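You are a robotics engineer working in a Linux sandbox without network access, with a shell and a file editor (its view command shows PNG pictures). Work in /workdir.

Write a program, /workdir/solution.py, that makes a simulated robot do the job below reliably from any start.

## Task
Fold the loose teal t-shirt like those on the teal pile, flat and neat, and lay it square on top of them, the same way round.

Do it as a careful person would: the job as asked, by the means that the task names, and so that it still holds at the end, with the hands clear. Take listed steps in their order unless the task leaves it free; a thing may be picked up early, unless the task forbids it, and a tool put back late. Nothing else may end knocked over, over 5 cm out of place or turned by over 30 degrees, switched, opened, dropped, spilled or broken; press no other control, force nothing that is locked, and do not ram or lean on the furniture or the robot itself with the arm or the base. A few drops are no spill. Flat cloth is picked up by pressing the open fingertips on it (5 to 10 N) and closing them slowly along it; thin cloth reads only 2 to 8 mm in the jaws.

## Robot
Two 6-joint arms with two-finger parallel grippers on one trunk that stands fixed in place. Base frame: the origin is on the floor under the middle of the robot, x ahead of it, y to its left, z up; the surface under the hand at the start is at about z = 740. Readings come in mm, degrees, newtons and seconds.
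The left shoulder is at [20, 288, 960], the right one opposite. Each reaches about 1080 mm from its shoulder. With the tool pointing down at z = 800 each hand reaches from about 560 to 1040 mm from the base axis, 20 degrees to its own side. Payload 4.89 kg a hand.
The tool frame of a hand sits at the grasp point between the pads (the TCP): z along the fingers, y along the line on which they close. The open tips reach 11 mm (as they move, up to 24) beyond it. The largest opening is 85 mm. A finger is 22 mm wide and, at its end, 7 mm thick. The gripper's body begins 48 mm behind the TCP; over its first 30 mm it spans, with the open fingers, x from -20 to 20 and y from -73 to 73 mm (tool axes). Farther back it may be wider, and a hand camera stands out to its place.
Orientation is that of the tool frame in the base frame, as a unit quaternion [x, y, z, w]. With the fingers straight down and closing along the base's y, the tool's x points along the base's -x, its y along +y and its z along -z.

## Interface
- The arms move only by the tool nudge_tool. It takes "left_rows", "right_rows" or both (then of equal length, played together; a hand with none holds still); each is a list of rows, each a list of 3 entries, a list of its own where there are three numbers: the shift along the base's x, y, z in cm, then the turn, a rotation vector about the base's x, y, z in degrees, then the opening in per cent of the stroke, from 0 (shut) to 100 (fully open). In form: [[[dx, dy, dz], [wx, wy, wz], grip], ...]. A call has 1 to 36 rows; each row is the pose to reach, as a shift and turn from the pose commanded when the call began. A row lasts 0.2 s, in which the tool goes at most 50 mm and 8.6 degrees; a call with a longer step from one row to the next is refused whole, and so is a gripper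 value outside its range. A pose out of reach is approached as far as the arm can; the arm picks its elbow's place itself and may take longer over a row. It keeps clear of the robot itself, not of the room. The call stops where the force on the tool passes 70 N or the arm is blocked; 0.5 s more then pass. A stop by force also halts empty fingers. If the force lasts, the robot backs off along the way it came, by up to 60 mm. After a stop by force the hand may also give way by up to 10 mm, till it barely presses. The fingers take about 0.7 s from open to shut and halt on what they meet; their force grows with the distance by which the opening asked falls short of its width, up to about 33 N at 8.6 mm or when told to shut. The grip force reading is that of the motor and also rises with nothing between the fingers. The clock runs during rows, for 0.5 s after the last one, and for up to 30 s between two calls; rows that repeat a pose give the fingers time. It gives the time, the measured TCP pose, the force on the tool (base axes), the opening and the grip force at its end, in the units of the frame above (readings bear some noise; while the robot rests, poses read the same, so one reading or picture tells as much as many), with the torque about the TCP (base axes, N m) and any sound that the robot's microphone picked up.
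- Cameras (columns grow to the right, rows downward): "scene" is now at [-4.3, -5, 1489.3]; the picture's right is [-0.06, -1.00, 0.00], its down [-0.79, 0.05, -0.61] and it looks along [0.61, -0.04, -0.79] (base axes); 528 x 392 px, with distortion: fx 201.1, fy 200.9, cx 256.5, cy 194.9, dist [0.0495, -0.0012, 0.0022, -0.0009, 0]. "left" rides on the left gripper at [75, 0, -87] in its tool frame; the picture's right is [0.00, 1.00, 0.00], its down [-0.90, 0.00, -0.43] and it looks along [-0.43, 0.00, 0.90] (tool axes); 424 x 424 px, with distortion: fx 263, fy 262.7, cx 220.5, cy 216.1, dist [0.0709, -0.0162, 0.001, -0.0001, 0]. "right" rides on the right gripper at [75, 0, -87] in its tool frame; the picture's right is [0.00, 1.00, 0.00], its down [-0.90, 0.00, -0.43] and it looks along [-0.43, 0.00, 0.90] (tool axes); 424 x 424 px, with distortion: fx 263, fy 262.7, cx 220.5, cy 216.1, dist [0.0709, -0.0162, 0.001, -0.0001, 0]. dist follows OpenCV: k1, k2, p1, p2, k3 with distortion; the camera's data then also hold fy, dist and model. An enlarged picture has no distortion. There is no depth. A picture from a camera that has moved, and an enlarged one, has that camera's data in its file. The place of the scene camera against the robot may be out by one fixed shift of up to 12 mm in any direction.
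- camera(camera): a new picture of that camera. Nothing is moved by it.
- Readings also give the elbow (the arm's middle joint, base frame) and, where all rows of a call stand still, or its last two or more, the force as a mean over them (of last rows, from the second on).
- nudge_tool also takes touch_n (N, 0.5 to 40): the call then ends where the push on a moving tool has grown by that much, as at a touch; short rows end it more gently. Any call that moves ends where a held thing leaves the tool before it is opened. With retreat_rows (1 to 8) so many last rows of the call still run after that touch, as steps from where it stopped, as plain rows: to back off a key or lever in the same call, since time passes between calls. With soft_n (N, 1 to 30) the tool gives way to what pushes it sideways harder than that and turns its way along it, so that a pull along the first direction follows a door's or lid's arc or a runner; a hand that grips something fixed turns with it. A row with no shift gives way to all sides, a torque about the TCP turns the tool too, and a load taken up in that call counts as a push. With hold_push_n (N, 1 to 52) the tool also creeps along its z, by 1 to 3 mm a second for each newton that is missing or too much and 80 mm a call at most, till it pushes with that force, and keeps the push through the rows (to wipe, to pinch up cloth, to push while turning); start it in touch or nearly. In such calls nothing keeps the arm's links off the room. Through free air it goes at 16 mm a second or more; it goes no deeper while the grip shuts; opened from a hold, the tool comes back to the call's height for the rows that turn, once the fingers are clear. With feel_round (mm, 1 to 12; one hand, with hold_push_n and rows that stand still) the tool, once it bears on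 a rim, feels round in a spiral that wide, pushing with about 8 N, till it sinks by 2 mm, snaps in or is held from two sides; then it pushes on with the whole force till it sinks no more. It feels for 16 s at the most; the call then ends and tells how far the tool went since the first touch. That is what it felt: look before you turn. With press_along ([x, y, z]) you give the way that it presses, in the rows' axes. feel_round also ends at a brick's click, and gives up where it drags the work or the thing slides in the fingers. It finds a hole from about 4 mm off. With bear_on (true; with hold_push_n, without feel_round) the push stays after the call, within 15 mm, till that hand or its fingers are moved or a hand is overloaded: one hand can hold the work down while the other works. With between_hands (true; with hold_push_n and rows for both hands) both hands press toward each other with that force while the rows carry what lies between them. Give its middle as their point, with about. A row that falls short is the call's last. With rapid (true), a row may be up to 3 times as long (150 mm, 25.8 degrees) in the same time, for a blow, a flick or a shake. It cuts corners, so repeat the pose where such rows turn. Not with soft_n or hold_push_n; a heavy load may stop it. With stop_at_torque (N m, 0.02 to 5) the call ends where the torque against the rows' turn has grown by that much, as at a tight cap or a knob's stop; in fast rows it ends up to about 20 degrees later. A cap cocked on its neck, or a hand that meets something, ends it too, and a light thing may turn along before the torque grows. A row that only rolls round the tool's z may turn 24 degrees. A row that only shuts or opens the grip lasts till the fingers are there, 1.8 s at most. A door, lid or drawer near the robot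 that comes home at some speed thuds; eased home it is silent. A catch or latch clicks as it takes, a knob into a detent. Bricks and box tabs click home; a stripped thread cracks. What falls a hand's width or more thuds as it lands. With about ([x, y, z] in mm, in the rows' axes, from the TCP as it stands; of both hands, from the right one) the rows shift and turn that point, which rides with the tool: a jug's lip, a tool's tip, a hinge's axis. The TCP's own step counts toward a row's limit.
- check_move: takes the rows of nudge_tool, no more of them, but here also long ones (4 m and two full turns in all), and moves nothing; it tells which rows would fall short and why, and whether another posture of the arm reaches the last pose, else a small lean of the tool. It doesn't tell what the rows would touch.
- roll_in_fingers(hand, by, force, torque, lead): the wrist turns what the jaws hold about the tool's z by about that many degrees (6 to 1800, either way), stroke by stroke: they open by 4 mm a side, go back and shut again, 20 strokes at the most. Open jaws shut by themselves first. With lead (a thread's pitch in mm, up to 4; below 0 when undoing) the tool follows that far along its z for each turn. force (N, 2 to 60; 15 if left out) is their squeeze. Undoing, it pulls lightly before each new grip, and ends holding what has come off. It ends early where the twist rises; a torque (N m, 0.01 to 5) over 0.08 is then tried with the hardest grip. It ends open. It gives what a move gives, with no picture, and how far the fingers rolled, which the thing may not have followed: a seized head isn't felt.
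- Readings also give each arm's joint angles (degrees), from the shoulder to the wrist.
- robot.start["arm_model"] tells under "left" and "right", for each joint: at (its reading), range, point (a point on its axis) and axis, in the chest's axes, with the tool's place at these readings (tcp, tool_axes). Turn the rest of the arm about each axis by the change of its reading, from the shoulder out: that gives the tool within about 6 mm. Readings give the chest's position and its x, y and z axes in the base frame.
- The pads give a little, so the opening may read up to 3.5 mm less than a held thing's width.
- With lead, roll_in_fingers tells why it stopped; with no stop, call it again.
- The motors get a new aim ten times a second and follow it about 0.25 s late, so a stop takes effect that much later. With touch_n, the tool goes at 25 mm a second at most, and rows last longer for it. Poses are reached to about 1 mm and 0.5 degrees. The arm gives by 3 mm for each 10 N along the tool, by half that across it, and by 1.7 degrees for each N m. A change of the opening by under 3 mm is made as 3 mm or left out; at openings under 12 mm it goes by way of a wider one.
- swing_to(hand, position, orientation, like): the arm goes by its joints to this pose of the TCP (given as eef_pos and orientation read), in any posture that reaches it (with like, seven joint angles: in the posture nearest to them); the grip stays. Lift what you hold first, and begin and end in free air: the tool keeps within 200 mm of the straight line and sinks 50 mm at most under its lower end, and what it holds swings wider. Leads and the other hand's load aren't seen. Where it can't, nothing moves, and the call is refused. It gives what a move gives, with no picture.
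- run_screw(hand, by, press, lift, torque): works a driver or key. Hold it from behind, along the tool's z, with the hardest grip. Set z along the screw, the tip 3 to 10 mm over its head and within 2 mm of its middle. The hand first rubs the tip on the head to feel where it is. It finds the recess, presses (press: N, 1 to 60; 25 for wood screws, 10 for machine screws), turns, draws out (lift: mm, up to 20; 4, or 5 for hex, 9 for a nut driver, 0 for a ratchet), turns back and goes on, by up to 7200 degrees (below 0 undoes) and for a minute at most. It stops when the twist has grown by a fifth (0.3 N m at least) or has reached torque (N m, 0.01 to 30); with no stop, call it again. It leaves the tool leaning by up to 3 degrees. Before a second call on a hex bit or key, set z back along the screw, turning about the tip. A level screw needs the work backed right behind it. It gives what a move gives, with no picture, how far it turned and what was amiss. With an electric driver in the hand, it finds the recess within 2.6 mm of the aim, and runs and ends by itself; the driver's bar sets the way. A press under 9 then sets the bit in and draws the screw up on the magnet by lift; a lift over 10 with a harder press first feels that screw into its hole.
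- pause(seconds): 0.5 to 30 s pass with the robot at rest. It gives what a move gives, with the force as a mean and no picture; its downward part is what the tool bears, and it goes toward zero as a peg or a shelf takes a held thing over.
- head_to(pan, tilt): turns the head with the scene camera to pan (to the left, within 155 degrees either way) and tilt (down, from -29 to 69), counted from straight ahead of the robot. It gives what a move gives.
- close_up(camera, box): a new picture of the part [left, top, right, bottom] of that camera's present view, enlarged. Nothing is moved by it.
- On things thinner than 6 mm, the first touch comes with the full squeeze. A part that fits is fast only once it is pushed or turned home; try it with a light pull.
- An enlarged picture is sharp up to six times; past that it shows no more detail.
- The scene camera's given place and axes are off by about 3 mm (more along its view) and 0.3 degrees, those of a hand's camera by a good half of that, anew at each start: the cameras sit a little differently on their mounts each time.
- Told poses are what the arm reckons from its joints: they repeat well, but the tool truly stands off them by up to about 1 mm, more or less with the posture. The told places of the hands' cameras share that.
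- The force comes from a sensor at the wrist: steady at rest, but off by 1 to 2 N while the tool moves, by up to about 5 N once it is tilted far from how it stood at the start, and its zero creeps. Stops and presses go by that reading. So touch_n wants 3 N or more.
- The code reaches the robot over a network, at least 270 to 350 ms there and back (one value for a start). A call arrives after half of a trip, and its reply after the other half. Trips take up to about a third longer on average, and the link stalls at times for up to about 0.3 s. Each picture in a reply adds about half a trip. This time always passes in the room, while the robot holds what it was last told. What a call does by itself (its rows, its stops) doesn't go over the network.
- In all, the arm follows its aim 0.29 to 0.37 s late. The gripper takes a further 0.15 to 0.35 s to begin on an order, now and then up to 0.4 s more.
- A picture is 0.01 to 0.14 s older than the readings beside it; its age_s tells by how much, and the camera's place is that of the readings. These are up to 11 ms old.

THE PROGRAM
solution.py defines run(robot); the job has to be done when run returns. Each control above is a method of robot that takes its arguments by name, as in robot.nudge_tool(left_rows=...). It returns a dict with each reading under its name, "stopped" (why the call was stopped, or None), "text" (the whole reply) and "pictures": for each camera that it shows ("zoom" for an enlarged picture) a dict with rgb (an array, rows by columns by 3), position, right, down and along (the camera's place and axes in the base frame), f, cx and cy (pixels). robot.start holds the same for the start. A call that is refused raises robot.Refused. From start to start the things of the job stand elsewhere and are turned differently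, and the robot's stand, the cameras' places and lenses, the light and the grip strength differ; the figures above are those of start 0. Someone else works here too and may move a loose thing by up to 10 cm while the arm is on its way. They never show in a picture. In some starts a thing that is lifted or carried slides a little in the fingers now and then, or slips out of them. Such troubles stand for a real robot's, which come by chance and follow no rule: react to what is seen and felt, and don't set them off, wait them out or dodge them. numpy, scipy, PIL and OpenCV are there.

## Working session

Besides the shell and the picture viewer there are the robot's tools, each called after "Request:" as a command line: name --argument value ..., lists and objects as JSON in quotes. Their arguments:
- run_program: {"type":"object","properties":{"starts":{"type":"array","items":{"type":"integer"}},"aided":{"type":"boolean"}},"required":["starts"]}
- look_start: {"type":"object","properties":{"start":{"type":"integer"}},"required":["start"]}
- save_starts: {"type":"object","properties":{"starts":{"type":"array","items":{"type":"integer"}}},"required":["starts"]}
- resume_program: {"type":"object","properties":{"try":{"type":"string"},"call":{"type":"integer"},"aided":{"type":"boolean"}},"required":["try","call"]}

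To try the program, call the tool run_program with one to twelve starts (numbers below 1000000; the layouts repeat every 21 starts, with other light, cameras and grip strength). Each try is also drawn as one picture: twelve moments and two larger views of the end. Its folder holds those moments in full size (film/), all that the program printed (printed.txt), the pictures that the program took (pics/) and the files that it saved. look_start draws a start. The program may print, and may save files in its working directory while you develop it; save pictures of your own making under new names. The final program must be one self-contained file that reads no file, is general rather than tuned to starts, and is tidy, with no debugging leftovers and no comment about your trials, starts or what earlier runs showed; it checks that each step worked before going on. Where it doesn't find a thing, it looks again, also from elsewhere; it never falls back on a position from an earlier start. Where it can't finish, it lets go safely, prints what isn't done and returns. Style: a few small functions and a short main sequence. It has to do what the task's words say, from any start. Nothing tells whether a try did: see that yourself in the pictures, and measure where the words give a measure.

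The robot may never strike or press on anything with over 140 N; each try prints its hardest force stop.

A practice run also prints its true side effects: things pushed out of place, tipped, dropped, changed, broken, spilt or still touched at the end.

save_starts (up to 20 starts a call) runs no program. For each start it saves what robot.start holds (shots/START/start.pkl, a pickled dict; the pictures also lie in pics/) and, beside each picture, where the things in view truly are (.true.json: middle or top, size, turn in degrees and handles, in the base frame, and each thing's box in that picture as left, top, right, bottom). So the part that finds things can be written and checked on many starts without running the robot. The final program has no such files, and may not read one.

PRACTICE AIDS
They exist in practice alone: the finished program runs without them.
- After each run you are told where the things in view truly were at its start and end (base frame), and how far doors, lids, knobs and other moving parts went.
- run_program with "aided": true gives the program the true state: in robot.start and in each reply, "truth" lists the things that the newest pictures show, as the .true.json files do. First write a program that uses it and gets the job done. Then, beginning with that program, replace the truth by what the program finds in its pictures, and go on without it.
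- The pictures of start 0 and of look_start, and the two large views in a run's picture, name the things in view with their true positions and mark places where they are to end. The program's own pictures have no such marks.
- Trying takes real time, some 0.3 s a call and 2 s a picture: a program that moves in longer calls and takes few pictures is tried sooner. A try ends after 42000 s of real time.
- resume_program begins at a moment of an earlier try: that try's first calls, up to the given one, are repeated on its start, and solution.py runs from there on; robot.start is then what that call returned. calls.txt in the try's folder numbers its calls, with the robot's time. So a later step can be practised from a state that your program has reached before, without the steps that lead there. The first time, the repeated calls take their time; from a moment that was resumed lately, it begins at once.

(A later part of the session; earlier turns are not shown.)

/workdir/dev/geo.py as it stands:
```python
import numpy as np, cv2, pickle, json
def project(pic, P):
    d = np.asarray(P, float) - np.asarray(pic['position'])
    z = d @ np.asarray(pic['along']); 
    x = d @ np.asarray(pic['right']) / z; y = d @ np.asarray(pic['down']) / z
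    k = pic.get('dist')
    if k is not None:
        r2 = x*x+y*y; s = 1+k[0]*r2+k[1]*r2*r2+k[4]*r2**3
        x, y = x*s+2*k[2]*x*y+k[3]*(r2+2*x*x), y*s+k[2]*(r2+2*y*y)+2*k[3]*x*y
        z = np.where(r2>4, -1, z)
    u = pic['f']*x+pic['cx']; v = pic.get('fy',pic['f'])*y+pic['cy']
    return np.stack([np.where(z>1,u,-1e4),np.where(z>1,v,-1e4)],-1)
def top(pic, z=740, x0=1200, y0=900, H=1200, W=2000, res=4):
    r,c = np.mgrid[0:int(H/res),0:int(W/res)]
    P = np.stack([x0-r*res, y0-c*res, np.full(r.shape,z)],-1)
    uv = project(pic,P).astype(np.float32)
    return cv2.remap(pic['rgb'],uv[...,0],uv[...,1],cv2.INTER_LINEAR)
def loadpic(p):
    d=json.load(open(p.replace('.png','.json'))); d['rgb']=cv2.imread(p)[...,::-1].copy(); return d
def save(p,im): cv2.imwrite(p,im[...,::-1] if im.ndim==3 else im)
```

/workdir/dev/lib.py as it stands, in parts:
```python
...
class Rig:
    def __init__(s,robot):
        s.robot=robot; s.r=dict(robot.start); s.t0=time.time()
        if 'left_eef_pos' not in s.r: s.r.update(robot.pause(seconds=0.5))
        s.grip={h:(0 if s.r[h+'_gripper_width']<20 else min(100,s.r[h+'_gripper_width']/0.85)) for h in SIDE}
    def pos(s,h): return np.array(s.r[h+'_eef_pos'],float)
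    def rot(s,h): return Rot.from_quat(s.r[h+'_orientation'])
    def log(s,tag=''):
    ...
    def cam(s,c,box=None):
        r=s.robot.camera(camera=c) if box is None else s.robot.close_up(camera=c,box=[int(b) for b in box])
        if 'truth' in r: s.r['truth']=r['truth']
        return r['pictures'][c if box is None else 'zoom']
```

View /tmp/a.png

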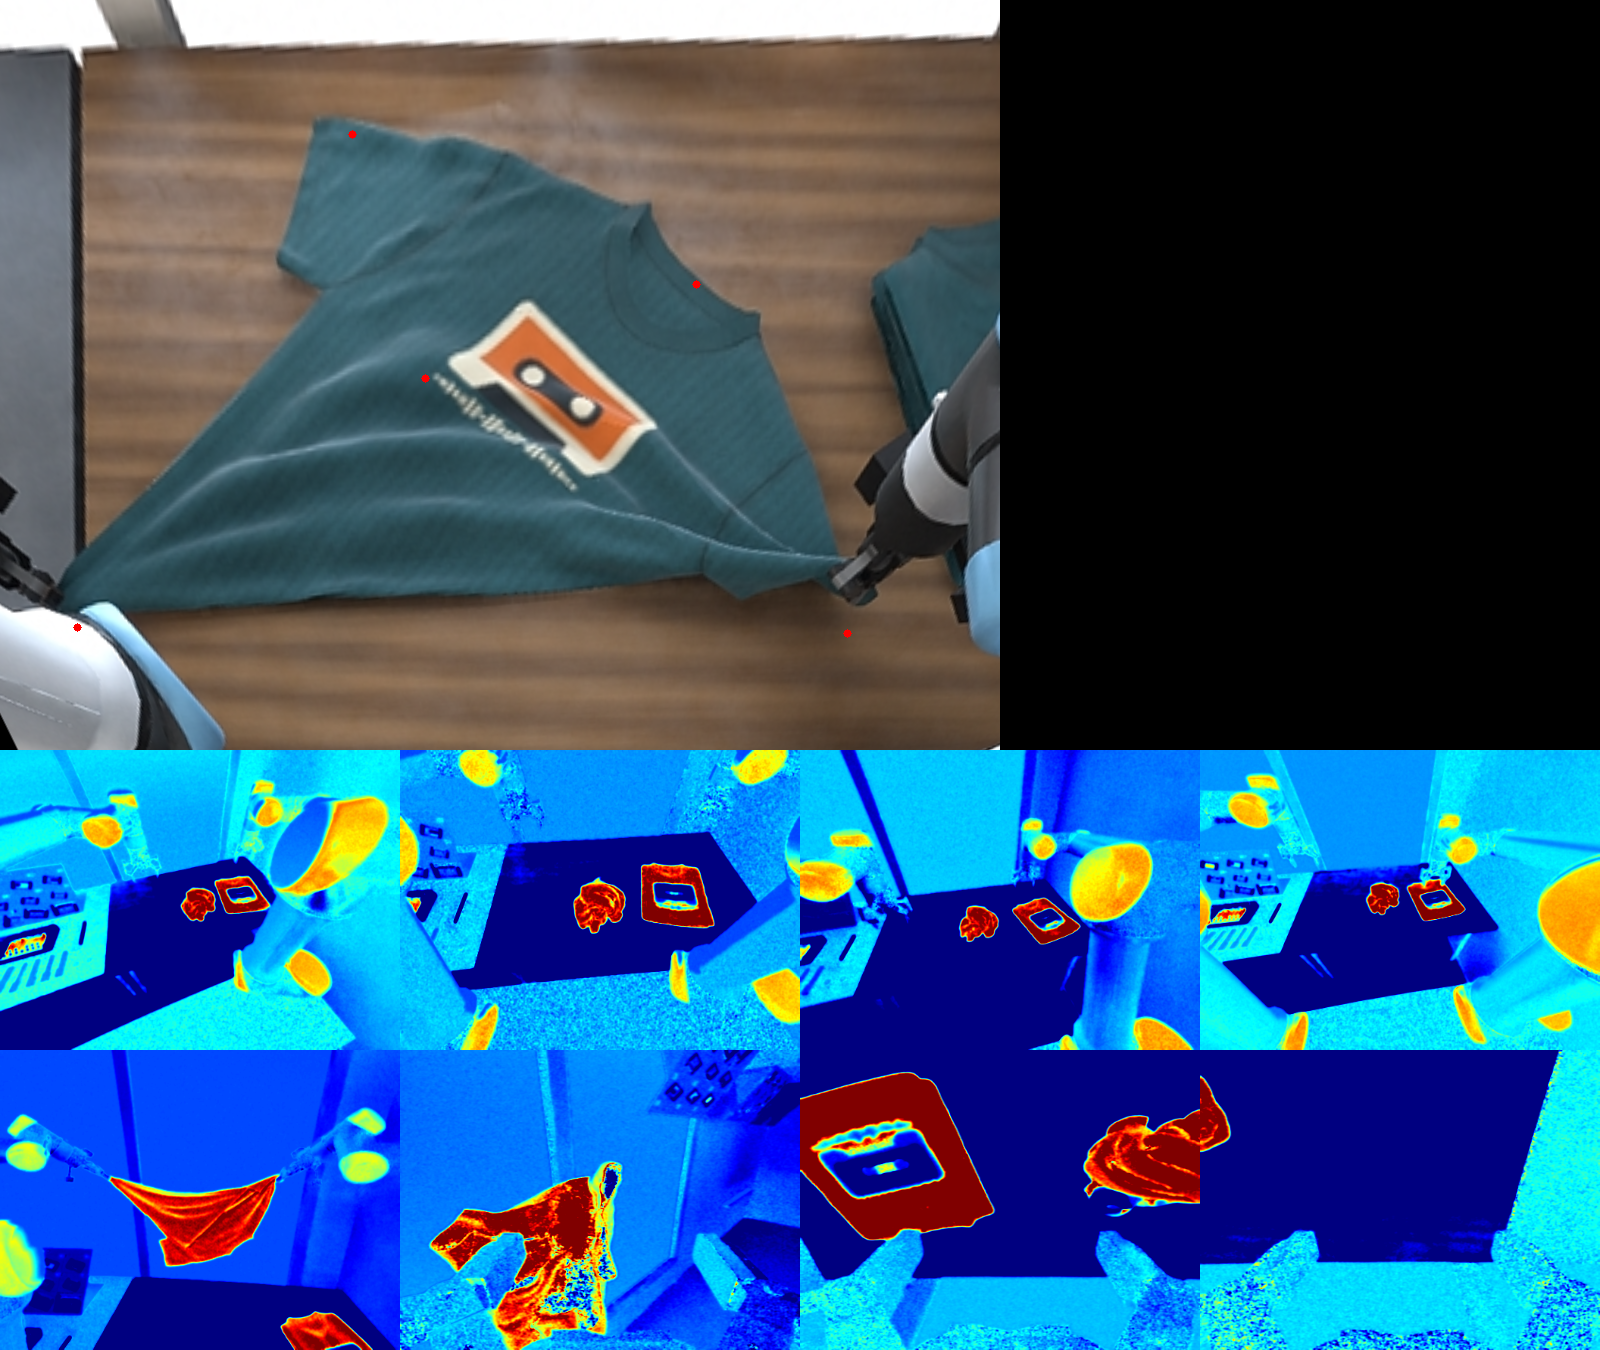

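```bash
cd /workdir
cd dev && python3 - <<'E'
from geo import *
import glob
ims=[]
for s in range(20):
    d=pickle.load(open(f'../shots/{s}/start.pkl','rb'))
    th={}
    for f in glob.glob(f'../shots/{s}/pics/*.true.json'):
        for t in json.load(open(f))['things']: th[(t['name'],tuple(t['centre']))]=t
    print(s,[(k[0][:14],k[1]) for k in th if 'teal' not in k[0]][:5], [ (t['centre'],t['yaw']) for k,t in th.items() if 'folded' in k[0] and k[1][2]>760])
    im=top(d['pictures']['scene'],res=5,x0=1350,H=1300,y0=800).astype(np.float32)+4
    w=np.log(im[...,0]/im[...,2])
    v=cv2.applyColorMap(np.clip(w*170+50,0,255).astype(np.uint8),cv2.COLORMAP_JET)[...,::-1].copy()
    cv2.putText(v,str(s),(5,20),0,0.7,(255,255,255),2)
    ims.append(v)
save('/tmp/a.png',np.vstack([np.hstack(ims[i*4:i*4+4]) for i in range(5)]))
E
```

```text
0 [] [([542.0, -496.0, 769.0], -72.0)]
1 [] [([649.0, -605.0, 769.0], -99.0)]
2 [] [([541.0, -251.0, 769.0], -94.0)]
3 [] [([609.0, -361.0, 769.0], -71.0)]
4 [] [([515.0, -434.0, 769.0], -68.0)]
5 [] [([581.0, -515.0, 769.0], -95.0)]
6 [] [([424.0, -448.0, 769.0], -83.0)]
7 [] [([520.0, -423.0, 769.0], -100.0)]
8 [] [([749.0, -502.0, 769.0], -75.0)]
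9 [] [([811.0, -473.0, 769.0], -95.0)]
10 [] [([658.0, -656.0, 769.0], -82.0)]
11 [] [([561.0, -574.0, 769.0], -79.0)]
12 [] [([535.0, -456.0, 769.0], -88.0)]
13 [] [([706.0, -382.0, 769.0], -80.0)]
14 [] []
15 [] [([600.0, -364.0, 769.0], -102.0)]
16 [] [([706.0, -456.0, 769.0], -76.0)]
17 [] [([531.0, -759.0, 769.0], -78.0)]
18 [] [([489.0, -365.0, 769.0], -84.0)]
19 [] [([545.0, -379.0, 769.0], -93.0)]
```

View /tmp/a.png

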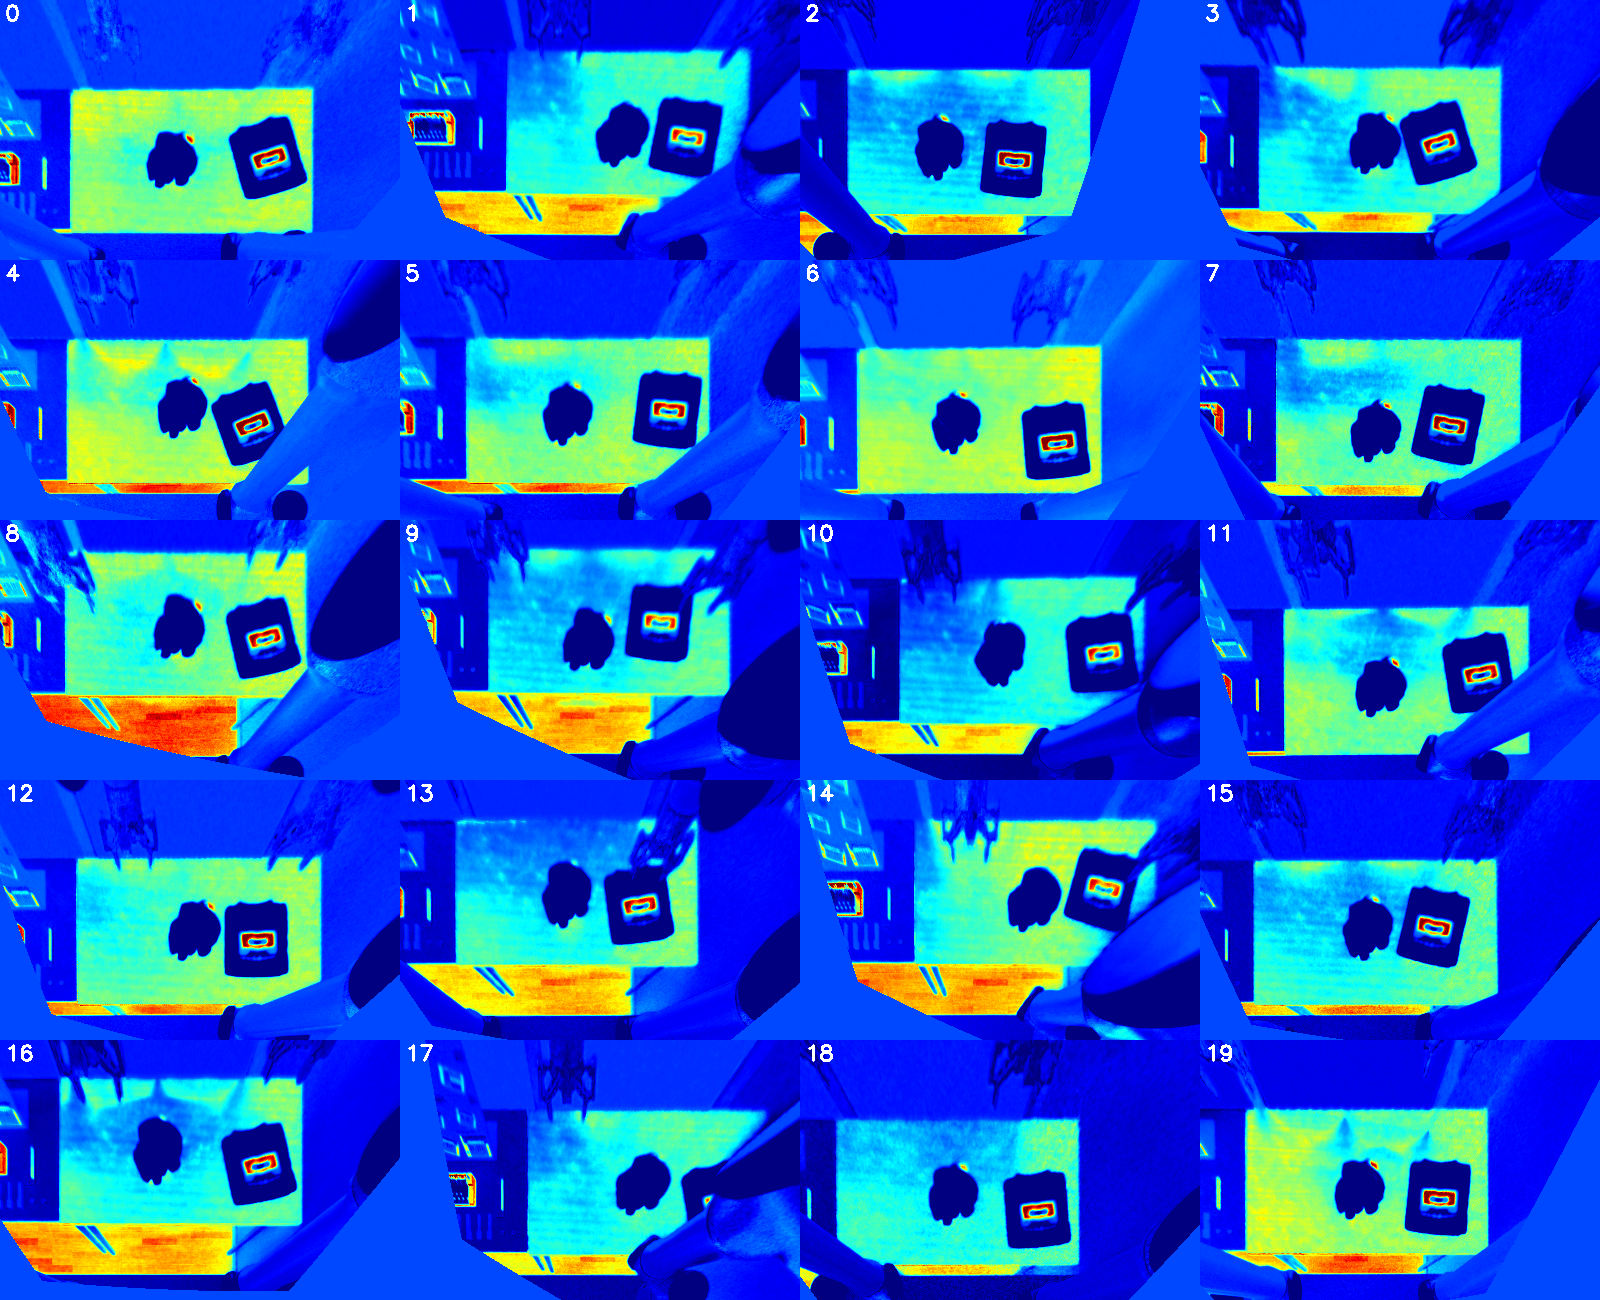

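```bash
cd /workdir/dev && cat > core.py <<'E'
"""Unfold the loose t-shirt, fold it like those on the pile and lay it on top of them.

Lengths are in mm and angles in degrees, in the robot's base frame. A hand's pose is the
vector [x, y, z, lean toward x, lean toward y, yaw, opening].
"""
from collections import namedtuple

import cv2
import numpy as np
from scipy import ndimage
from scipy.spatial import cKDTree
from scipy.spatial.transform import Rotation

SIDE = {"left": 1, "right": -1}
OTHER = {"left": "right", "right": "left"}
DOWN = Rotation.from_quat([0, 1, 0, 0])
STROKE = 85.0
TABLE_Z = 740.0
PILE_Z = TABLE_Z + 37
CELL = 2.5

# The shirt's pattern: (along, across), along counted from the collar toward the hem.
LENGTH, HALF_BODY = 725.0, 245.0
CUFF = np.array([177.0, 374.0])
HALF_OUTLINE = np.array([[18, 0], [14, 45], [0, 77], [64, 214], CUFF, [304, 301], [291, 248], [LENGTH, HALF_BODY]])
OUTLINE = np.vstack([HALF_OUTLINE, HALF_OUTLINE[:0:-1] * [1, -1]])
FOLDED_LENGTH, FOLDED_WIDTH = 372.0, 286.0
CUFF_HOLD = np.array([184.0, 348.0])
HEM_HOLD = np.array([LENGTH - 20, HALF_BODY - 20])

Table = namedtuple("Table", "near far right left")


class Trouble(Exception):
    """A step did not work."""


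def trace(*what, **data):
    pass


# ---------------------------------------------------------------- plane geometry

def unit(angle):
    return np.array([np.cos(np.radians(angle)), np.sin(np.radians(angle))])


def bearing(vector):
    return np.degrees(np.arctan2(vector[1], vector[0]))


def wrap(angle, period=360):
    return (angle + period / 2) % period - period / 2


def box(start, end, width):
    return np.array([[start, -width / 2], [end, -width / 2], [end, width / 2], [start, width / 2]])


class Frame(namedtuple("Frame", "origin angle")):
    """A place and direction on the table."""

    @property
    def axes(self):
        return np.array([unit(self.angle), unit(self.angle + 90)])

    def world(self, points):
        return np.asarray(points) @ self.axes + self.origin

    def local(self, points):
        return (np.asarray(points) - self.origin) @ self.axes.T


# ---------------------------------------------------------------- arm model

def pose(xy, z, lean=(0, 0), yaw=0, opening=0):
    return np.array([xy[0], xy[1], z, lean[0], lean[1], yaw, opening], float)


def rotation(poses):
    zero = np.zeros_like(poses[..., 0])
    lean = Rotation.from_rotvec(np.stack([poses[..., 4], -poses[..., 3], zero], -1), degrees=True)
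    return lean * Rotation.from_rotvec(np.stack([zero, zero, poses[..., 5]], -1), degrees=True) * DOWN


def shoulder(hand):
    return np.array([60.0, 420.0 * SIDE[hand], 960.0])


def arm_shape(hand, poses):
    """For each pose: whether the joints reach it, and spheres (middles, radii) that cover the arm."""
    side, base, up = SIDE[hand], shoulder(hand), np.array([0, 0, 1.0])
    tcp, gap = poses[:, :3], poses[:, 6:] / 2
    tx, ty, tz = np.moveaxis(rotation(poses).as_matrix(), -1, 0)
    wrist = tcp - 242 * tz
    out = wrist - base
    radius = np.hypot(out[:, 0], out[:, 1])
    heading = np.arctan2(out[:, 1], out[:, 0]) + side * np.arcsin(131 / np.maximum(radius, 131))
    ahead = np.stack([np.cos(heading), np.sin(heading), 0 * heading], -1)
    inward = side * np.cross(ahead, up)
    link = side * np.cross(inward, tz)
    bend = np.linalg.norm(link, axis=1)
    link /= np.maximum(bend, 1e-6)[:, None]
    forward, rise = ((out - 100 * link) * ahead).sum(1), (out - 100 * link)[:, 2]
    span = np.hypot(forward, rise)
    pitch = np.arctan2(forward, rise) - np.arccos(np.clip((span ** 2 + 425 ** 2 - 392 ** 2) / (850 * span), -1, 1))
    elbow = base + 425 * (np.sin(pitch)[:, None] * ahead + np.cos(pitch)[:, None] * up)
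    roll = np.degrees(np.arctan2(-(ty * link).sum(1), -(tx * link).sum(1)))
    unwound = abs(roll - poses[:, 5] + np.degrees(heading)) < 120
    reached = (radius > 190) & (span > 170) & (span < 800) & (bend > 0.35) & (abs(roll) < 168) & unwound
    knuckle = wrist - 100 * link
    parts = [(base - 100 * up + 0 * tcp, base + 10 * up, 70, 3), (base + 60 * inward, base + 150 * inward, 72, 3),
             (base + 138 * inward, elbow + 138 * inward, 58, 11), (elbow, elbow + 150 * inward, 72, 4),
             (elbow, knuckle - 127 * inward, 48, 11), (knuckle - 145 * inward, knuckle, 50, 5),
             (knuckle - 15 * link, wrist, 50, 4), (wrist - 15 * tz, tcp - 90 * tz, 46, 6),
             (tcp - 97 * tz + 45 * tx, tcp - 100 * tz + 81 * tx, 24, 2)]
    for finger in (ty, -ty):
        parts += [(tcp - 62 * tz + (22 + 0.6 * gap) * finger, tcp - 38 * tz + (14 + gap) * finger, 21, 2),
                  (tcp - 20 * tz + (6 + gap) * finger, tcp + (8 - gap / 4) * tz + (4 + gap) * finger, 14, 3)]
    middles = [a + (b - a) * t for a, b, _, count in parts for t in np.linspace(0, 1, count)]
    return reached, np.stack(middles, 1), np.array([r for _, _, r, count in parts for _ in range(count)], float)


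def allowed(hand, poses, table):
    """Which poses the arm reaches while clear of the table and of what stands around it."""
    reached, middles, radii = arm_shape(hand, poses)
    x, y, z = np.moveaxis(middles, -1, 0)
    over_table = (x + radii > table.near) & (radii > 22) & (radii < 60)
    hits = over_table & (z - radii < TABLE_Z + 18)
    hits |= over_table & (y + radii > table.left + 110) & (z - radii < np.where(x > table.near + 380, 1060, 810))
    hits |= (y - radii < table.right + 12) | (x + radii > table.far + 25)
    hits |= np.hypot(x + 30, y) < radii + 110
    return reached & ~hits.any(1)


def arm_gap(hand, poses, other_pose):
    """For each pose, the free distance to the other arm."""
    _, mine, radii = arm_shape(hand, poses)
    theirs = arm_shape(OTHER[hand], other_pose[None])[1][0]
    square = (mine ** 2).sum(-1)[..., None] + (theirs ** 2).sum(-1) - 2 * mine @ theirs.T
    return (np.sqrt(np.maximum(square, 0)) - radii[:, None] - radii).min((1, 2))


LEANS = np.array([tilt * unit(way) for tilt in range(6, 80, 6) for way in range(0, 360, 20)])


def leaned(hand, wanted, table, other_pose=None, leans=LEANS):
    """The pose with the least extra lean at which the arm can stand there, or None."""
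    for extra in (np.zeros((1, 2)), leans[:72], leans[72:]):
        if not len(extra):
            break
        poses = np.tile(wanted, (len(extra), 1))
        poses[:, 3:5] += extra
        poses = poses[allowed(hand, poses, table)]
        if len(poses) and other_pose is not None:
            poses = poses[arm_gap(hand, poses, other_pose) > 25]
        if len(poses):
            return poses[0]
    return None


def tip_reach(opening):
    """How far the fingertips stand beyond the TCP."""
    return 24 - 57 * (1 - np.sqrt(1 - (max(opening / 2 - 5, 0) / 57) ** 2))


# ---------------------------------------------------------------- robot

class Rig:
    """The robot, moved by absolute poses."""

    def __init__(self, robot):
        self.robot = robot
        self.readings = dict(robot.start)
        self.table = None
        self.holding = set()
        self.poses = {hand: pose((0, 0), 0, opening=self.width(hand)) for hand in SIDE}
        self.note(robot.start)

    def width(self, hand):
        return self.readings[hand + "_gripper_width"]

    def note(self, reply):
        self.readings.update(reply)
        for hand, old in self.poses.items():
            turn = Rotation.from_quat(self.readings[hand + "_orientation"])
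            along = turn.apply([0, 0, 1])
            lean = np.degrees(np.arccos(np.clip(-along[2], -1, 1))) * unit(bearing(along))
            place = self.readings[hand + "_eef_pos"]
            new = pose(place, place[2], lean, old[5], old[6])
            new[5] -= (rotation(new).inv() * turn).as_rotvec(degrees=True)[2]
            self.poses[hand] = new

    def shifted(self, hand, by=(0, 0, 0), opening=None):
        new = self.poses[hand].copy()
        new[:3] += by
        new[6] = new[6] if opening is None else opening
        return new

    def plan(self, legs, speed):
        """Rows of poses along straight legs, leaning the tools where the arms need it."""
        rows, now = [], dict(self.poses)
        for leg in legs:
            start, goal = dict(now), {**now, **leg}
            for hand in leg:
                goal[hand] = self.fitted(hand, goal[hand], None)
            pieces = int(max(np.linalg.norm((goal[h] - start[h])[:3]) for h in leg) // 160) + 1
            for piece in range(1, pieces + 1):
                stop = {h: start[h] + (goal[h] - start[h]) * piece / pieces for h in SIDE}
                for hand in leg:
                    stop[hand] = self.fitted(hand, stop[hand], stop[OTHER[hand]])
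                steps = max(max(np.linalg.norm((stop[h] - now[h])[:3]) / (0.2 * speed),
                                np.linalg.norm((stop[h] - now[h])[3:6]) / 8,
                                np.degrees((rotation(stop[h]) * rotation(now[h]).inv()).magnitude()) / 7.5, 1) for h in leg)
                steps = int(np.ceil(steps))
                rows += [{h: now[h] + (stop[h] - now[h]) * i / steps for h in SIDE} for i in range(1, steps + 1)]
                now = stop
        return rows

    def fitted(self, hand, wanted, other_pose):
        found = leaned(hand, wanted, self.table, other_pose)
        if found is None and other_pose is not None:
            found = leaned(hand, wanted, self.table)
        if found is None:
            raise Trouble(f"the {hand} hand cannot reach {wanted[:3].round()}")
        return found

    def play(self, rows, hands, **options):
        """Send rows of absolute poses to the arms."""
        while rows:
            batch, rows = rows[:36], rows[36:]
            arguments = {}
            for hand in hands:
                now, path = self.poses[hand], np.array([row[hand] for row in batch])
                turns = (rotation(path) * rotation(now).inv()).as_rotvec(degrees=True)
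                arguments[hand + "_rows"] = [[((p[:3] - now[:3]) / 10).tolist(), turn.tolist(),
                                              float(np.clip(100 * p[6] / STROKE, 0, 100))] for p, turn in zip(path, turns)]
            reply = self.robot.nudge_tool(**arguments, **options)
            for hand in hands:
                self.poses[hand] = batch[-1][hand]
            self.note(reply)
            trace("play", rig=self, reply=reply)
            self.check_hold()
            if not options and max(np.linalg.norm((self.poses[h] - batch[-1][h])[:3]) for h in hands) > 15:
                raise Trouble(f"a move was cut short ({reply['stopped'] or 'out of reach'})")

    def move(self, *legs, speed=235, rest=0, **options):
        """Go through legs, each a dict of goal poses by hand, and then rest for some rows."""
        rows = self.plan(legs, speed)
        self.play(rows + rows[-1:] * rest, [h for h in SIDE if any(h in leg for leg in legs)], **options)

    def check_hold(self):
        lost = {hand for hand in self.holding if self.width(hand) < 0.7}
        self.holding -= lost
        if lost:
            raise Trouble(f"no cloth in the {' and '.join(sorted(lost))} hand")

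    def shut(self, hands, press=None):
        """Close the fingers on cloth, pressing them on the table meanwhile if asked."""
        shares = (1, 1, 0.5, 0) if press else (0,)
        rows = [{h: self.shifted(h, opening=self.poses[h][6] * share) for h in hands} for share in shares]
        self.play(rows, hands, **({"hold_push_n": press, "press_along": [0, 0, -1]} if press else {}))
        self.holding |= {hand for hand in hands if self.width(hand) >= 0.7}
        return self.holding >= set(hands)

    def picture(self, camera):
        picture = self.robot.camera(camera=camera)["pictures"][camera]
        return Sight(picture, self.poses)


# ---------------------------------------------------------------- seeing

def project(picture, points):
    """Pixel columns and rows of points; far outside the picture for those behind the camera."""
    axes = np.array([picture["right"], picture["down"], picture["along"]], np.float32)
    x, y, depth = np.moveaxis((np.float32(points) - np.float32(picture["position"])) @ axes.T, -1, 0)
    x, y = x / np.maximum(depth, 1), y / np.maximum(depth, 1)
    k1, k2, p1, p2, _ = (float(k) for k in picture.get("dist", np.zeros(5)))
    r2 = np.minimum(x * x + y * y, 4)
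    scale = 1 + k1 * r2 + k2 * r2 * r2
    column = picture["f"] * (x * scale + 2 * p1 * x * y + p2 * (r2 + 2 * x * x)) + picture["cx"]
    row = picture.get("fy", picture["f"]) * (y * scale + p1 * (r2 + 2 * y * y) + 2 * p2 * x * y) + picture["cy"]
    return np.float32(np.where(depth > 1, column, -99)), np.float32(row)


def robot_mask(picture, poses):
    """The pixels that the arms may cover."""
    height, width = picture["rgb"].shape[:2]
    columns, rows = np.meshgrid(np.arange(1.5, width, 4), np.arange(1.5, height, 4))
    x, y = (columns - picture["cx"]) / picture["f"], (rows - picture["cy"]) / picture["f"]
    k1, k2 = picture.get("dist", np.zeros(5))[:2]
    scale = 1
    for _ in range(3):
        r2 = (x * x + y * y) / scale ** 2
        scale = 1 + k1 * r2 + k2 * r2 * r2
    rays = np.stack([x, y, scale], -1) @ np.array([picture["right"], picture["down"], picture["along"]])
    rays = np.float32(rays / np.linalg.norm(rays, axis=-1, keepdims=True))
    covered = np.zeros(x.shape, bool)
    for hand in SIDE:
        _, middles, radii = arm_shape(hand, poses[hand][None])
        offsets = middles[0] - picture["position"]
        square = (offsets ** 2).sum(1) - radii ** 2
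        outside = square > 500
        covered |= (rays @ np.float32(offsets[outside].T) > np.sqrt(square[outside])).any(-1)
    return cv2.resize(np.uint8(covered) * 255, (width, height)) > 40


class Sight:
    """A picture sorted into teal cloth (1), other things (-1) and what the arms hide (0)."""

    def __init__(self, picture, poses):
        self.picture = picture
        red, green, blue = cv2.split(np.log(cv2.GaussianBlur(np.float32(picture["rgb"]), (0, 0), 0.8) + 3))
        free = ~robot_mask(picture, poses)
        teal = (green - red - 0.8 * abs(blue - green - 0.03) > 0.2) & free
        teal = cv2.morphologyEx(np.uint8(teal), cv2.MORPH_OPEN, np.ones((3, 3), np.uint8))
        cloth = ndimage.binary_fill_holes(cv2.morphologyEx(teal, cv2.MORPH_CLOSE, np.ones((5, 5), np.uint8)))
        self.cloth = np.float32(np.where(cloth, 1, -1) * free)
        self.warmth = np.float32(np.where(free, red - blue, np.nan))
        self.orange = np.float32(cloth & free & (red - green > 0.5) & (red - blue > 0.9))
        self.cream = np.float32(cloth & free & (abs(red - green) < 0.2) & (green > np.median(green[teal > 0]) + 0.45)
                                if teal.any() else teal)

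    def at(self, layer, points):
        """The layer's values at a grid of points."""
        return cv2.remap(getattr(self, layer), *project(self.picture, points), cv2.INTER_LINEAR)


def grid(xs, ys, z):
    return np.stack(np.broadcast_arrays(np.float32(xs)[:, None], np.float32(ys)[None], np.float32(z)), -1)


def find_table(sight):
    """The rectangle along whose sides the wood's warm colour changes most."""
    xs, ys = np.arange(100, 1400, 5), np.arange(-1300, 900, 5)
    points = grid(xs, ys, TABLE_Z)
    warmth = np.where(sight.at("cloth", points) < -0.99, sight.at("warmth", points), np.nan)
    along_x = np.nan_to_num(np.clip(np.roll(warmth, 2, 0) - np.roll(warmth, -2, 0), -0.5, 0.5))
    along_y = np.nan_to_num(np.clip(np.roll(warmth, 2, 1) - np.roll(warmth, -2, 1), -0.5, 0.5))
    far, near, sides = along_x.cumsum(1), abs(ndimage.uniform_filter1d(along_x, 9, 1)).cumsum(1), along_y.cumsum(0)
    best = (0, None)
    for depth in range(136, 156, 2):
        ends = near[:-depth] + far[depth:]
        side = sides[depth:] - sides[:-depth]
        for width in range(238, 250, 2):
            score = ends[:, width:] - ends[:, :-width] + side[:, width:] - side[:, :-width] - 0.6 * width
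            i, j = np.unravel_index(score.argmax(), score.shape)
            if best[1] is None or score[i, j] > best[0]:
                best = (score[i, j], Table(xs[i], xs[i + depth], ys[j], ys[j + width]))
    trace("table", best)
    return best[1]


class Plan:
    """What some pictures show on a level plane over the table."""

    def __init__(self, sights, table, z, agree=False):
        self.corner = np.array([table.near - 100.0, table.right - 20.0])
        self.points = grid(np.arange(self.corner[0], table.far + 60, CELL),
                           np.arange(self.corner[1], table.left + 130, CELL), z)
        self.sights = sights
        votes = np.array([sight.at("cloth", self.points) for sight in sights])
        nearness = np.array([((self.points - np.float32(s.picture["position"])) ** 2).sum(-1) / 1e5 for s in sights]) ** -4
        self.weights = abs(votes) * nearness + 1e-12
        self.weights /= self.weights.sum(0)
        vote = (votes * self.weights).sum(0)
        self.bare = (votes < -0.3).any(0) if agree else vote < -0.05
        self.cloth = (vote > 0.05) & ~self.bare

    def spots(self, layer):
        """Where a colour of the print shows."""
        return sum(s.at(layer, self.points) * w for s, w in zip(self.sights, self.weights)) > 0.5

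    def places(self, mask):
        return np.argwhere(mask) * CELL + self.corner

    def inside(self, polygon, margin=0):
        cells = np.int32(np.round((np.asarray(polygon) - self.corner)[:, ::-1] / CELL))
        mask = cv2.fillPoly(np.zeros(self.cloth.shape, np.uint8), [cells], 1)
        if margin:
            cv2.polylines(mask, [cells], True, int(margin > 0), int(2 * abs(margin) / CELL))
        return mask > 0

    def leave_out(self, polygon, margin):
        """Forget the cloth within a polygon, and all but the largest piece outside it."""
        labels, count = ndimage.label(self.cloth & ~self.inside(polygon, margin))
        sizes = np.bincount(labels.ravel(), minlength=2)[1:]
        if sizes.max() * CELL ** 2 < 2500:
            raise Trouble("the loose shirt is not in sight")
        self.cloth = labels == sizes.argmax() + 1
        return self

    def edge(self):
        """Points where the cloth is seen to end."""
        rim = self.cloth & ~ndimage.binary_erosion(self.cloth)
        return self.places(rim & ndimage.binary_dilation(self.bare, iterations=2))

    def fit(self, outline, frame, scales=(40, 25, 15, 10, 6, 4, 4)):
        """Move a frame till the outline, given in that frame, lies on the cloth's edge."""
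        samples, normals = [], []
        for a, b in zip(outline, np.roll(outline, -1, 0)):
            count = int(np.linalg.norm(b - a) // 3) + 1
            samples += list(np.linspace(a, b, count, endpoint=False))
            normals += [unit(bearing(b - a) + 90)] * count
        samples, normals, edge = np.array(samples), np.array(normals), self.edge()
        tree, middle = cKDTree(samples), samples.mean(0)
        for scale in np.repeat(scales, 3):
            seen = frame.local(edge)
            distance, nearest = tree.query(seen)
            normal, arm = normals[nearest], seen - middle
            slopes = np.c_[normal, (arm[:, 0] * normal[:, 1] - arm[:, 1] * normal[:, 0]) / 200]
            weighted = slopes.T / (1 + (distance / scale) ** 2) ** 2
            step = np.linalg.solve(weighted @ slopes + np.eye(3), weighted @ ((seen - samples[nearest]) * normal).sum(1))
            frame = Frame(frame.world(middle + step[:2]), frame.angle + np.degrees(step[2] / 200))
            frame = Frame(frame.world(-middle), frame.angle)
        return frame

    def misfit(self, polygon, margin):
        """The areas (cm2) of cloth well outside a polygon and of bare ground well inside it."""
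        return np.array([(self.cloth & ~self.inside(polygon, margin)).sum(),
                         (self.bare & self.inside(polygon, -margin)).sum()]) * CELL ** 2 / 100


FOLDED = box(-FOLDED_LENGTH / 2, FOLDED_LENGTH / 2, FOLDED_WIDTH)


def find_prints(plan):
    """A frame for each print that shows whole: at the orange field's middle, pointing to the collar."""
    labels, count = ndimage.label(ndimage.binary_closing(plan.spots("orange"), iterations=3))
    cream, found = plan.places(plan.spots("cream")), []
    for label in np.flatnonzero(np.bincount(labels.ravel())[1:] * CELL ** 2 > 3500) + 1:
        field = plan.places(ndimage.binary_fill_holes(labels == label))
        middle = field.mean(0)
        up = np.linalg.eigh(np.cov(field.T))[1][:, 0]
        around = cream[np.linalg.norm(cream - middle, axis=1) < 140] - middle
        found.append(Frame(middle, bearing(up if (around @ up).sum() < 0 else -up)))
    return found


def find_pile(plan):
    """The pile's frame (at its middle, pointing to the collar), or None."""
    best, edge = (0.45, None), plan.edge()
    for guess in find_prints(plan):
        frame = plan.fit(FOLDED, guess, (20, 12, 8, 5))
        off = (abs(frame.local(edge)) - FOLDED[2]).max(1)
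        share = (abs(off) < 14).sum() * CELL / (2 * FOLDED_LENGTH + 2 * FOLDED_WIDTH)
        trace("pile", guess, frame, share)
        if share > best[0]:
            best = (share, frame)
    return best[1]
E
cat > t1.py <<'E'
import core, pickle, json, glob, time
from core import *
from geo import save
class Fake:
    def __init__(s,d): s.start=d
ims=[]; ims2=[]
for s in range(20):
    d=pickle.load(open(f'../shots/{s}/start.pkl','rb'))
    rig=Rig(Fake(d)); t=time.time()
    S=[Sight(d['pictures'][c],rig.poses) for c in ('scene','left','right')]; t1=time.time()
    tab=find_table(S[0]); t2=time.time()
    pl=Plan(S,tab,PILE_Z); t3=time.time(); pile=find_pile(pl); t4=time.time()
    tr=[(x['centre'],x['yaw']+90) for x in json.load(open(f'../shots/{s}/pics/000_scene.true.json'))['things'] if 'folded' in x['name']][:1]
    print(s,[int(x) for x in tab],tab.far-tab.near,tab.left-tab.right,pile and (pile.origin.round(),round(pile.angle,1),'free',(tab.left-pile.world(FOLDED)[2:,1]).round()),tr,np.diff([t,t1,t2,t3,t4]).round(2))
    if s in (0,2,13,17):
        row=[]
        for x in S:
            im=x.picture['rgb'].copy(); im[x.cloth==0,0]=200; 
            cv2.drawContours(im,cv2.findContours(np.uint8(x.cloth>0),1,1)[0],-1,(0,255,0),1); row.append(im[:392])
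        ims.append(np.hstack(row))
save('/tmp/a.png',np.vstack(ims))
E
python3 t1.py
```

```text
0 [190, 900, -760, 450] 710 1210 (array([ 510., -499.]), np.float64(17.3), 'free', array([757., 868.])) [([542.0, -496.0, 769.0], 18.0)] [0.14 0.03 0.05 0.09]
1 [380, 1090, -940, 270] 710 1210 (array([ 614., -592.]), np.float64(-10.0), 'free', array([753., 689.])) [([649.0, -605.0, 769.0], -9.0)] [0.07 0.02 0.05 0.07]
2 [275, 1005, -645, 565] 730 1210 (array([ 551., -243.]), np.float64(-5.0), 'free', array([682., 650.])) [([541.0, -251.0, 769.0], -4.0)] [0.13 0.02 0.06 0.1 ]
3 [290, 1010, -700, 510] 720 1210 (array([ 580., -374.]), np.float64(17.2), 'free', array([692., 802.])) [([609.0, -361.0, 769.0], 19.0)] [0.06 0.02 0.05 0.09]
4 [180, 950, -735, 465] 770 1200 None [([515.0, -434.0, 769.0], 22.0)] [0.11 0.04 0.06 0.05]
5 [185, 955, -740, 470] 770 1210 None [([581.0, -515.0, 769.0], -5.0)] [0.07 0.03 0.07 0.06]
6 [190, 910, -705, 515] 720 1220 None [([424.0, -448.0, 769.0], 7.0)] [0.06 0.02 0.05 0.07]
7 [180, 950, -800, 420] 770 1220 None [([520.0, -423.0, 769.0], -10.0)] [0.07 0.02 0.07 0.07]
8 [475, 1185, -725, 475] 710 1200 (array([ 754., -499.]), np.float64(13.6), 'free', array([791., 879.])) [([749.0, -502.0, 769.0], 15.0)] [0.06 0.02 0.05 0.08]
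9 [490, 1200, -840, 360] 710 1200 None [([811.0, -473.0, 769.0], -5.0)] [0.08 0.02 0.05 0.07]
10 [330, 1060, -915, 305] 730 1220 None [([658.0, -656.0, 769.0], 8.0)] [0.07 0.02 0.04 0.05]
11 [180, 910, -840, 380] 730 1220 (array([ 530., -573.]), np.float64(8.4), 'free', array([785., 839.])) [([561.0, -574.0, 769.0], 11.0)] [0.13 0.02 0.05 0.09]
12 [185, 955, -800, 420] 770 1220 (array([ 504., -454.]), np.float64(0.5), 'free', array([730., 733.])) [([535.0, -456.0, 769.0], 2.0)] [0.06 0.02 0.05 0.1 ]
13 [425, 1155, -685, 525] 730 1210 None [([706.0, -382.0, 769.0], 10.0)] [0.08 0.02 0.05 0.06]
14 [435, 1145, -975, 225] 710 1200 None [] [0.07 0.02 0.04 0.06]
15 [180, 950, -680, 530] 770 1210 (array([ 565., -351.]), np.float64(-12.9), 'free', array([784., 700.])) [([600.0, -364.0, 769.0], -12.0)] [0.09 0.02 0.05 0.11]
16 [430, 1160, -705, 505] 730 1210 (array([ 676., -465.]), np.float64(12.8), 'free', array([790., 872.])) [([706.0, -456.0, 769.0], 14.0)] [0.06 0.01 0.05 0.09]
17 [275, 995, -1030, 160] 720 1190 (array([ 494., -765.]), np.float64(9.9), 'free', array([752., 816.])) [([531.0, -759.0, 769.0], 12.0)] [0.07 0.02 0.05 0.09]
18 [180, 950, -590, 620] 770 1210 None [([489.0, -365.0, 769.0], 6.0)] [0.06 0.02 0.05 0.07]
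19 [280, 1000, -635, 575] 720 1210 None [([545.0, -379.0, 769.0], -3.0)] [0.07 0.02 0.05 0.06]
```

View /tmp/a.png

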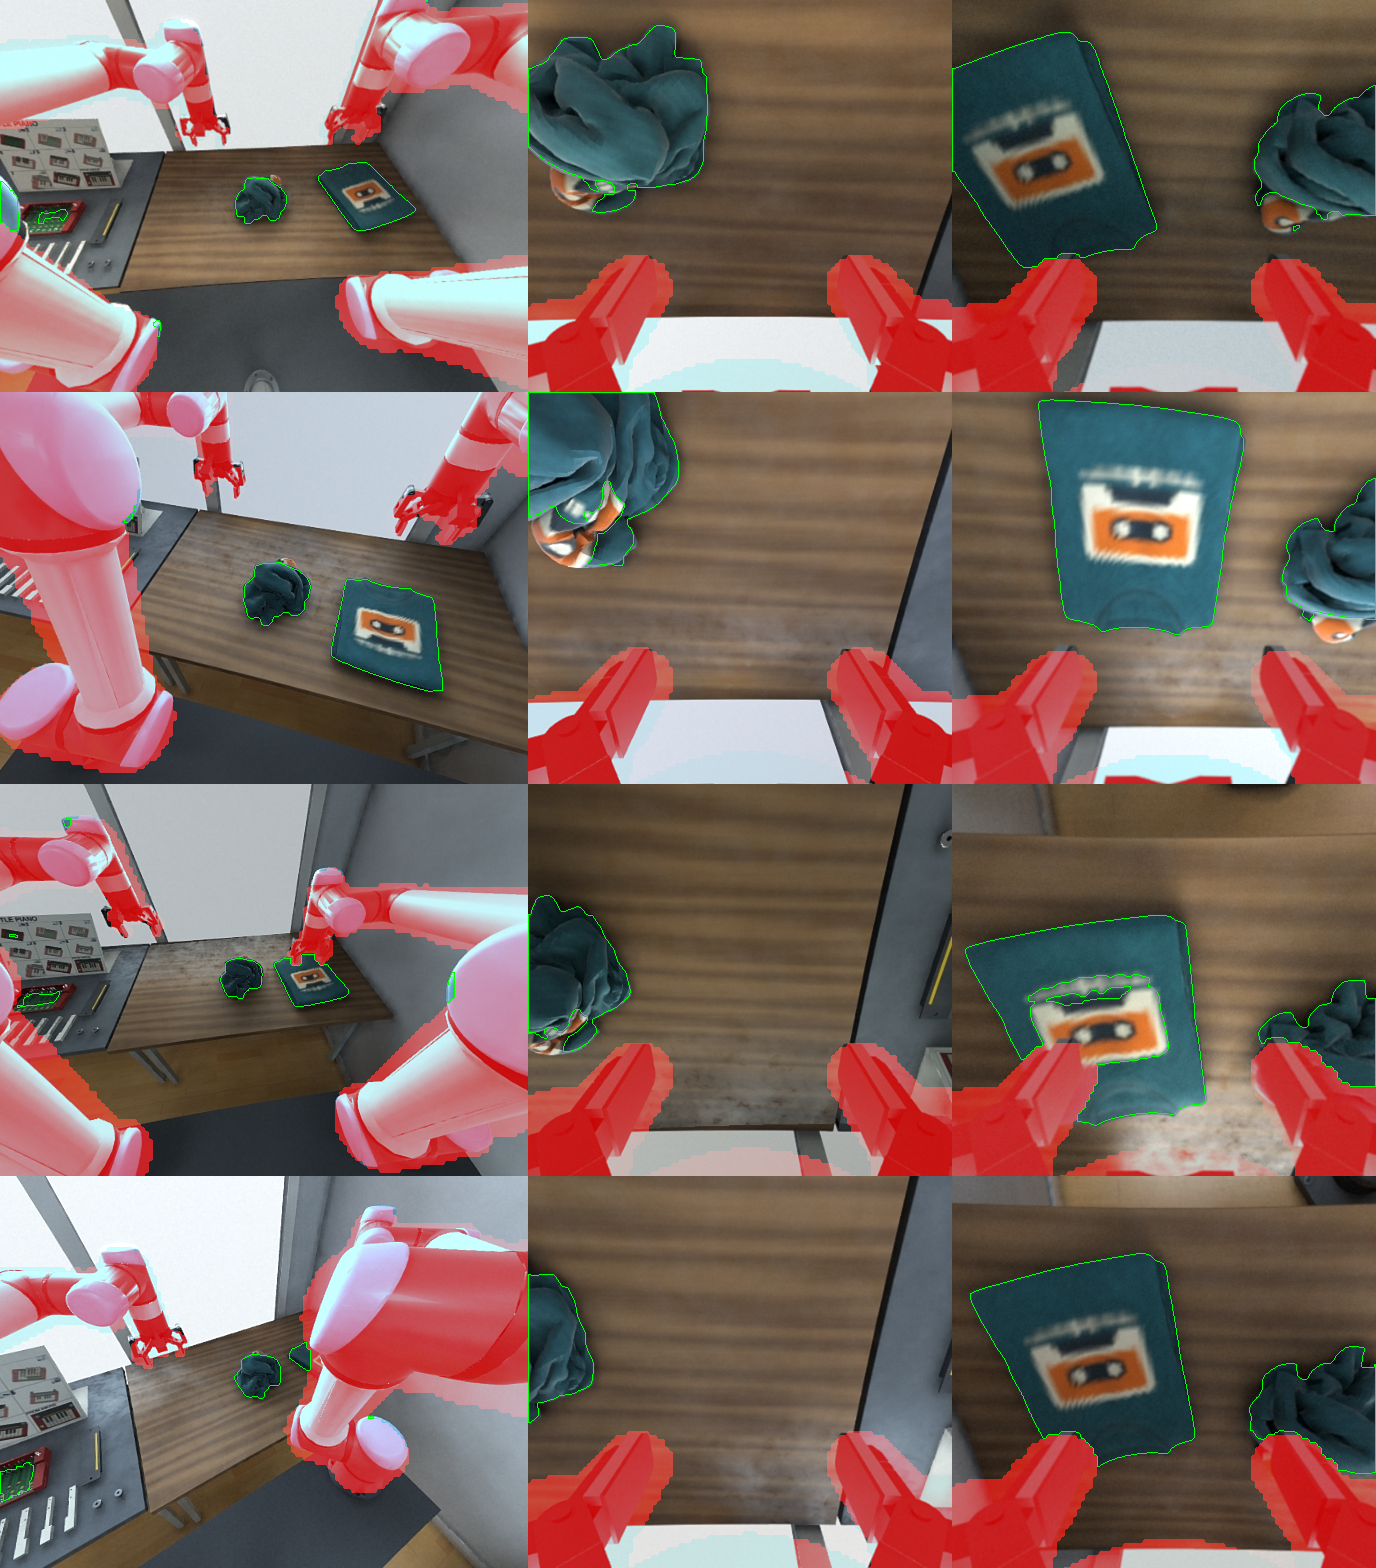

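```bash
cd /workdir/dev && python3 - <<'E'
from geo import *
from core import Frame,FOLDED
out=[]
for s,f in [(0,'../runs/002_start0/pics/005_zoom.png'),(0,'../runs/002_start0/pics/002_zoom.png'),(2,'../shots/2/pics/000_right.png'),(17,'../shots/17/pics/000_right.png')]:
    T=[x for x in json.load(open(f'../shots/{s}/pics/000_scene.true.json'))['things'] if 'folded' in x['name']]
    fr=Frame(np.array(T[0]['centre'][:2]),T[0]['yaw']+90); p=loadpic(f)
    r,c=np.mgrid[0:520,0:400]; P=fr.world(np.stack([260-r,200-c],-1)); P=np.dstack([P,np.full(r.shape,772)])
    uv=project(p,P).astype(np.float32); im=cv2.remap(p['rgb'],uv[...,0],uv[...,1],1); im=np.uint8(np.clip(im*1.4,0,255))
    cv2.rectangle(im,(57,74),(343,446),(255,0,0),1); cv2.circle(im,(200,260),2,(0,255,0),-1); out.append(im)
save('/tmp/a.png',np.hstack(out))
E
```

```text
(no output)
```

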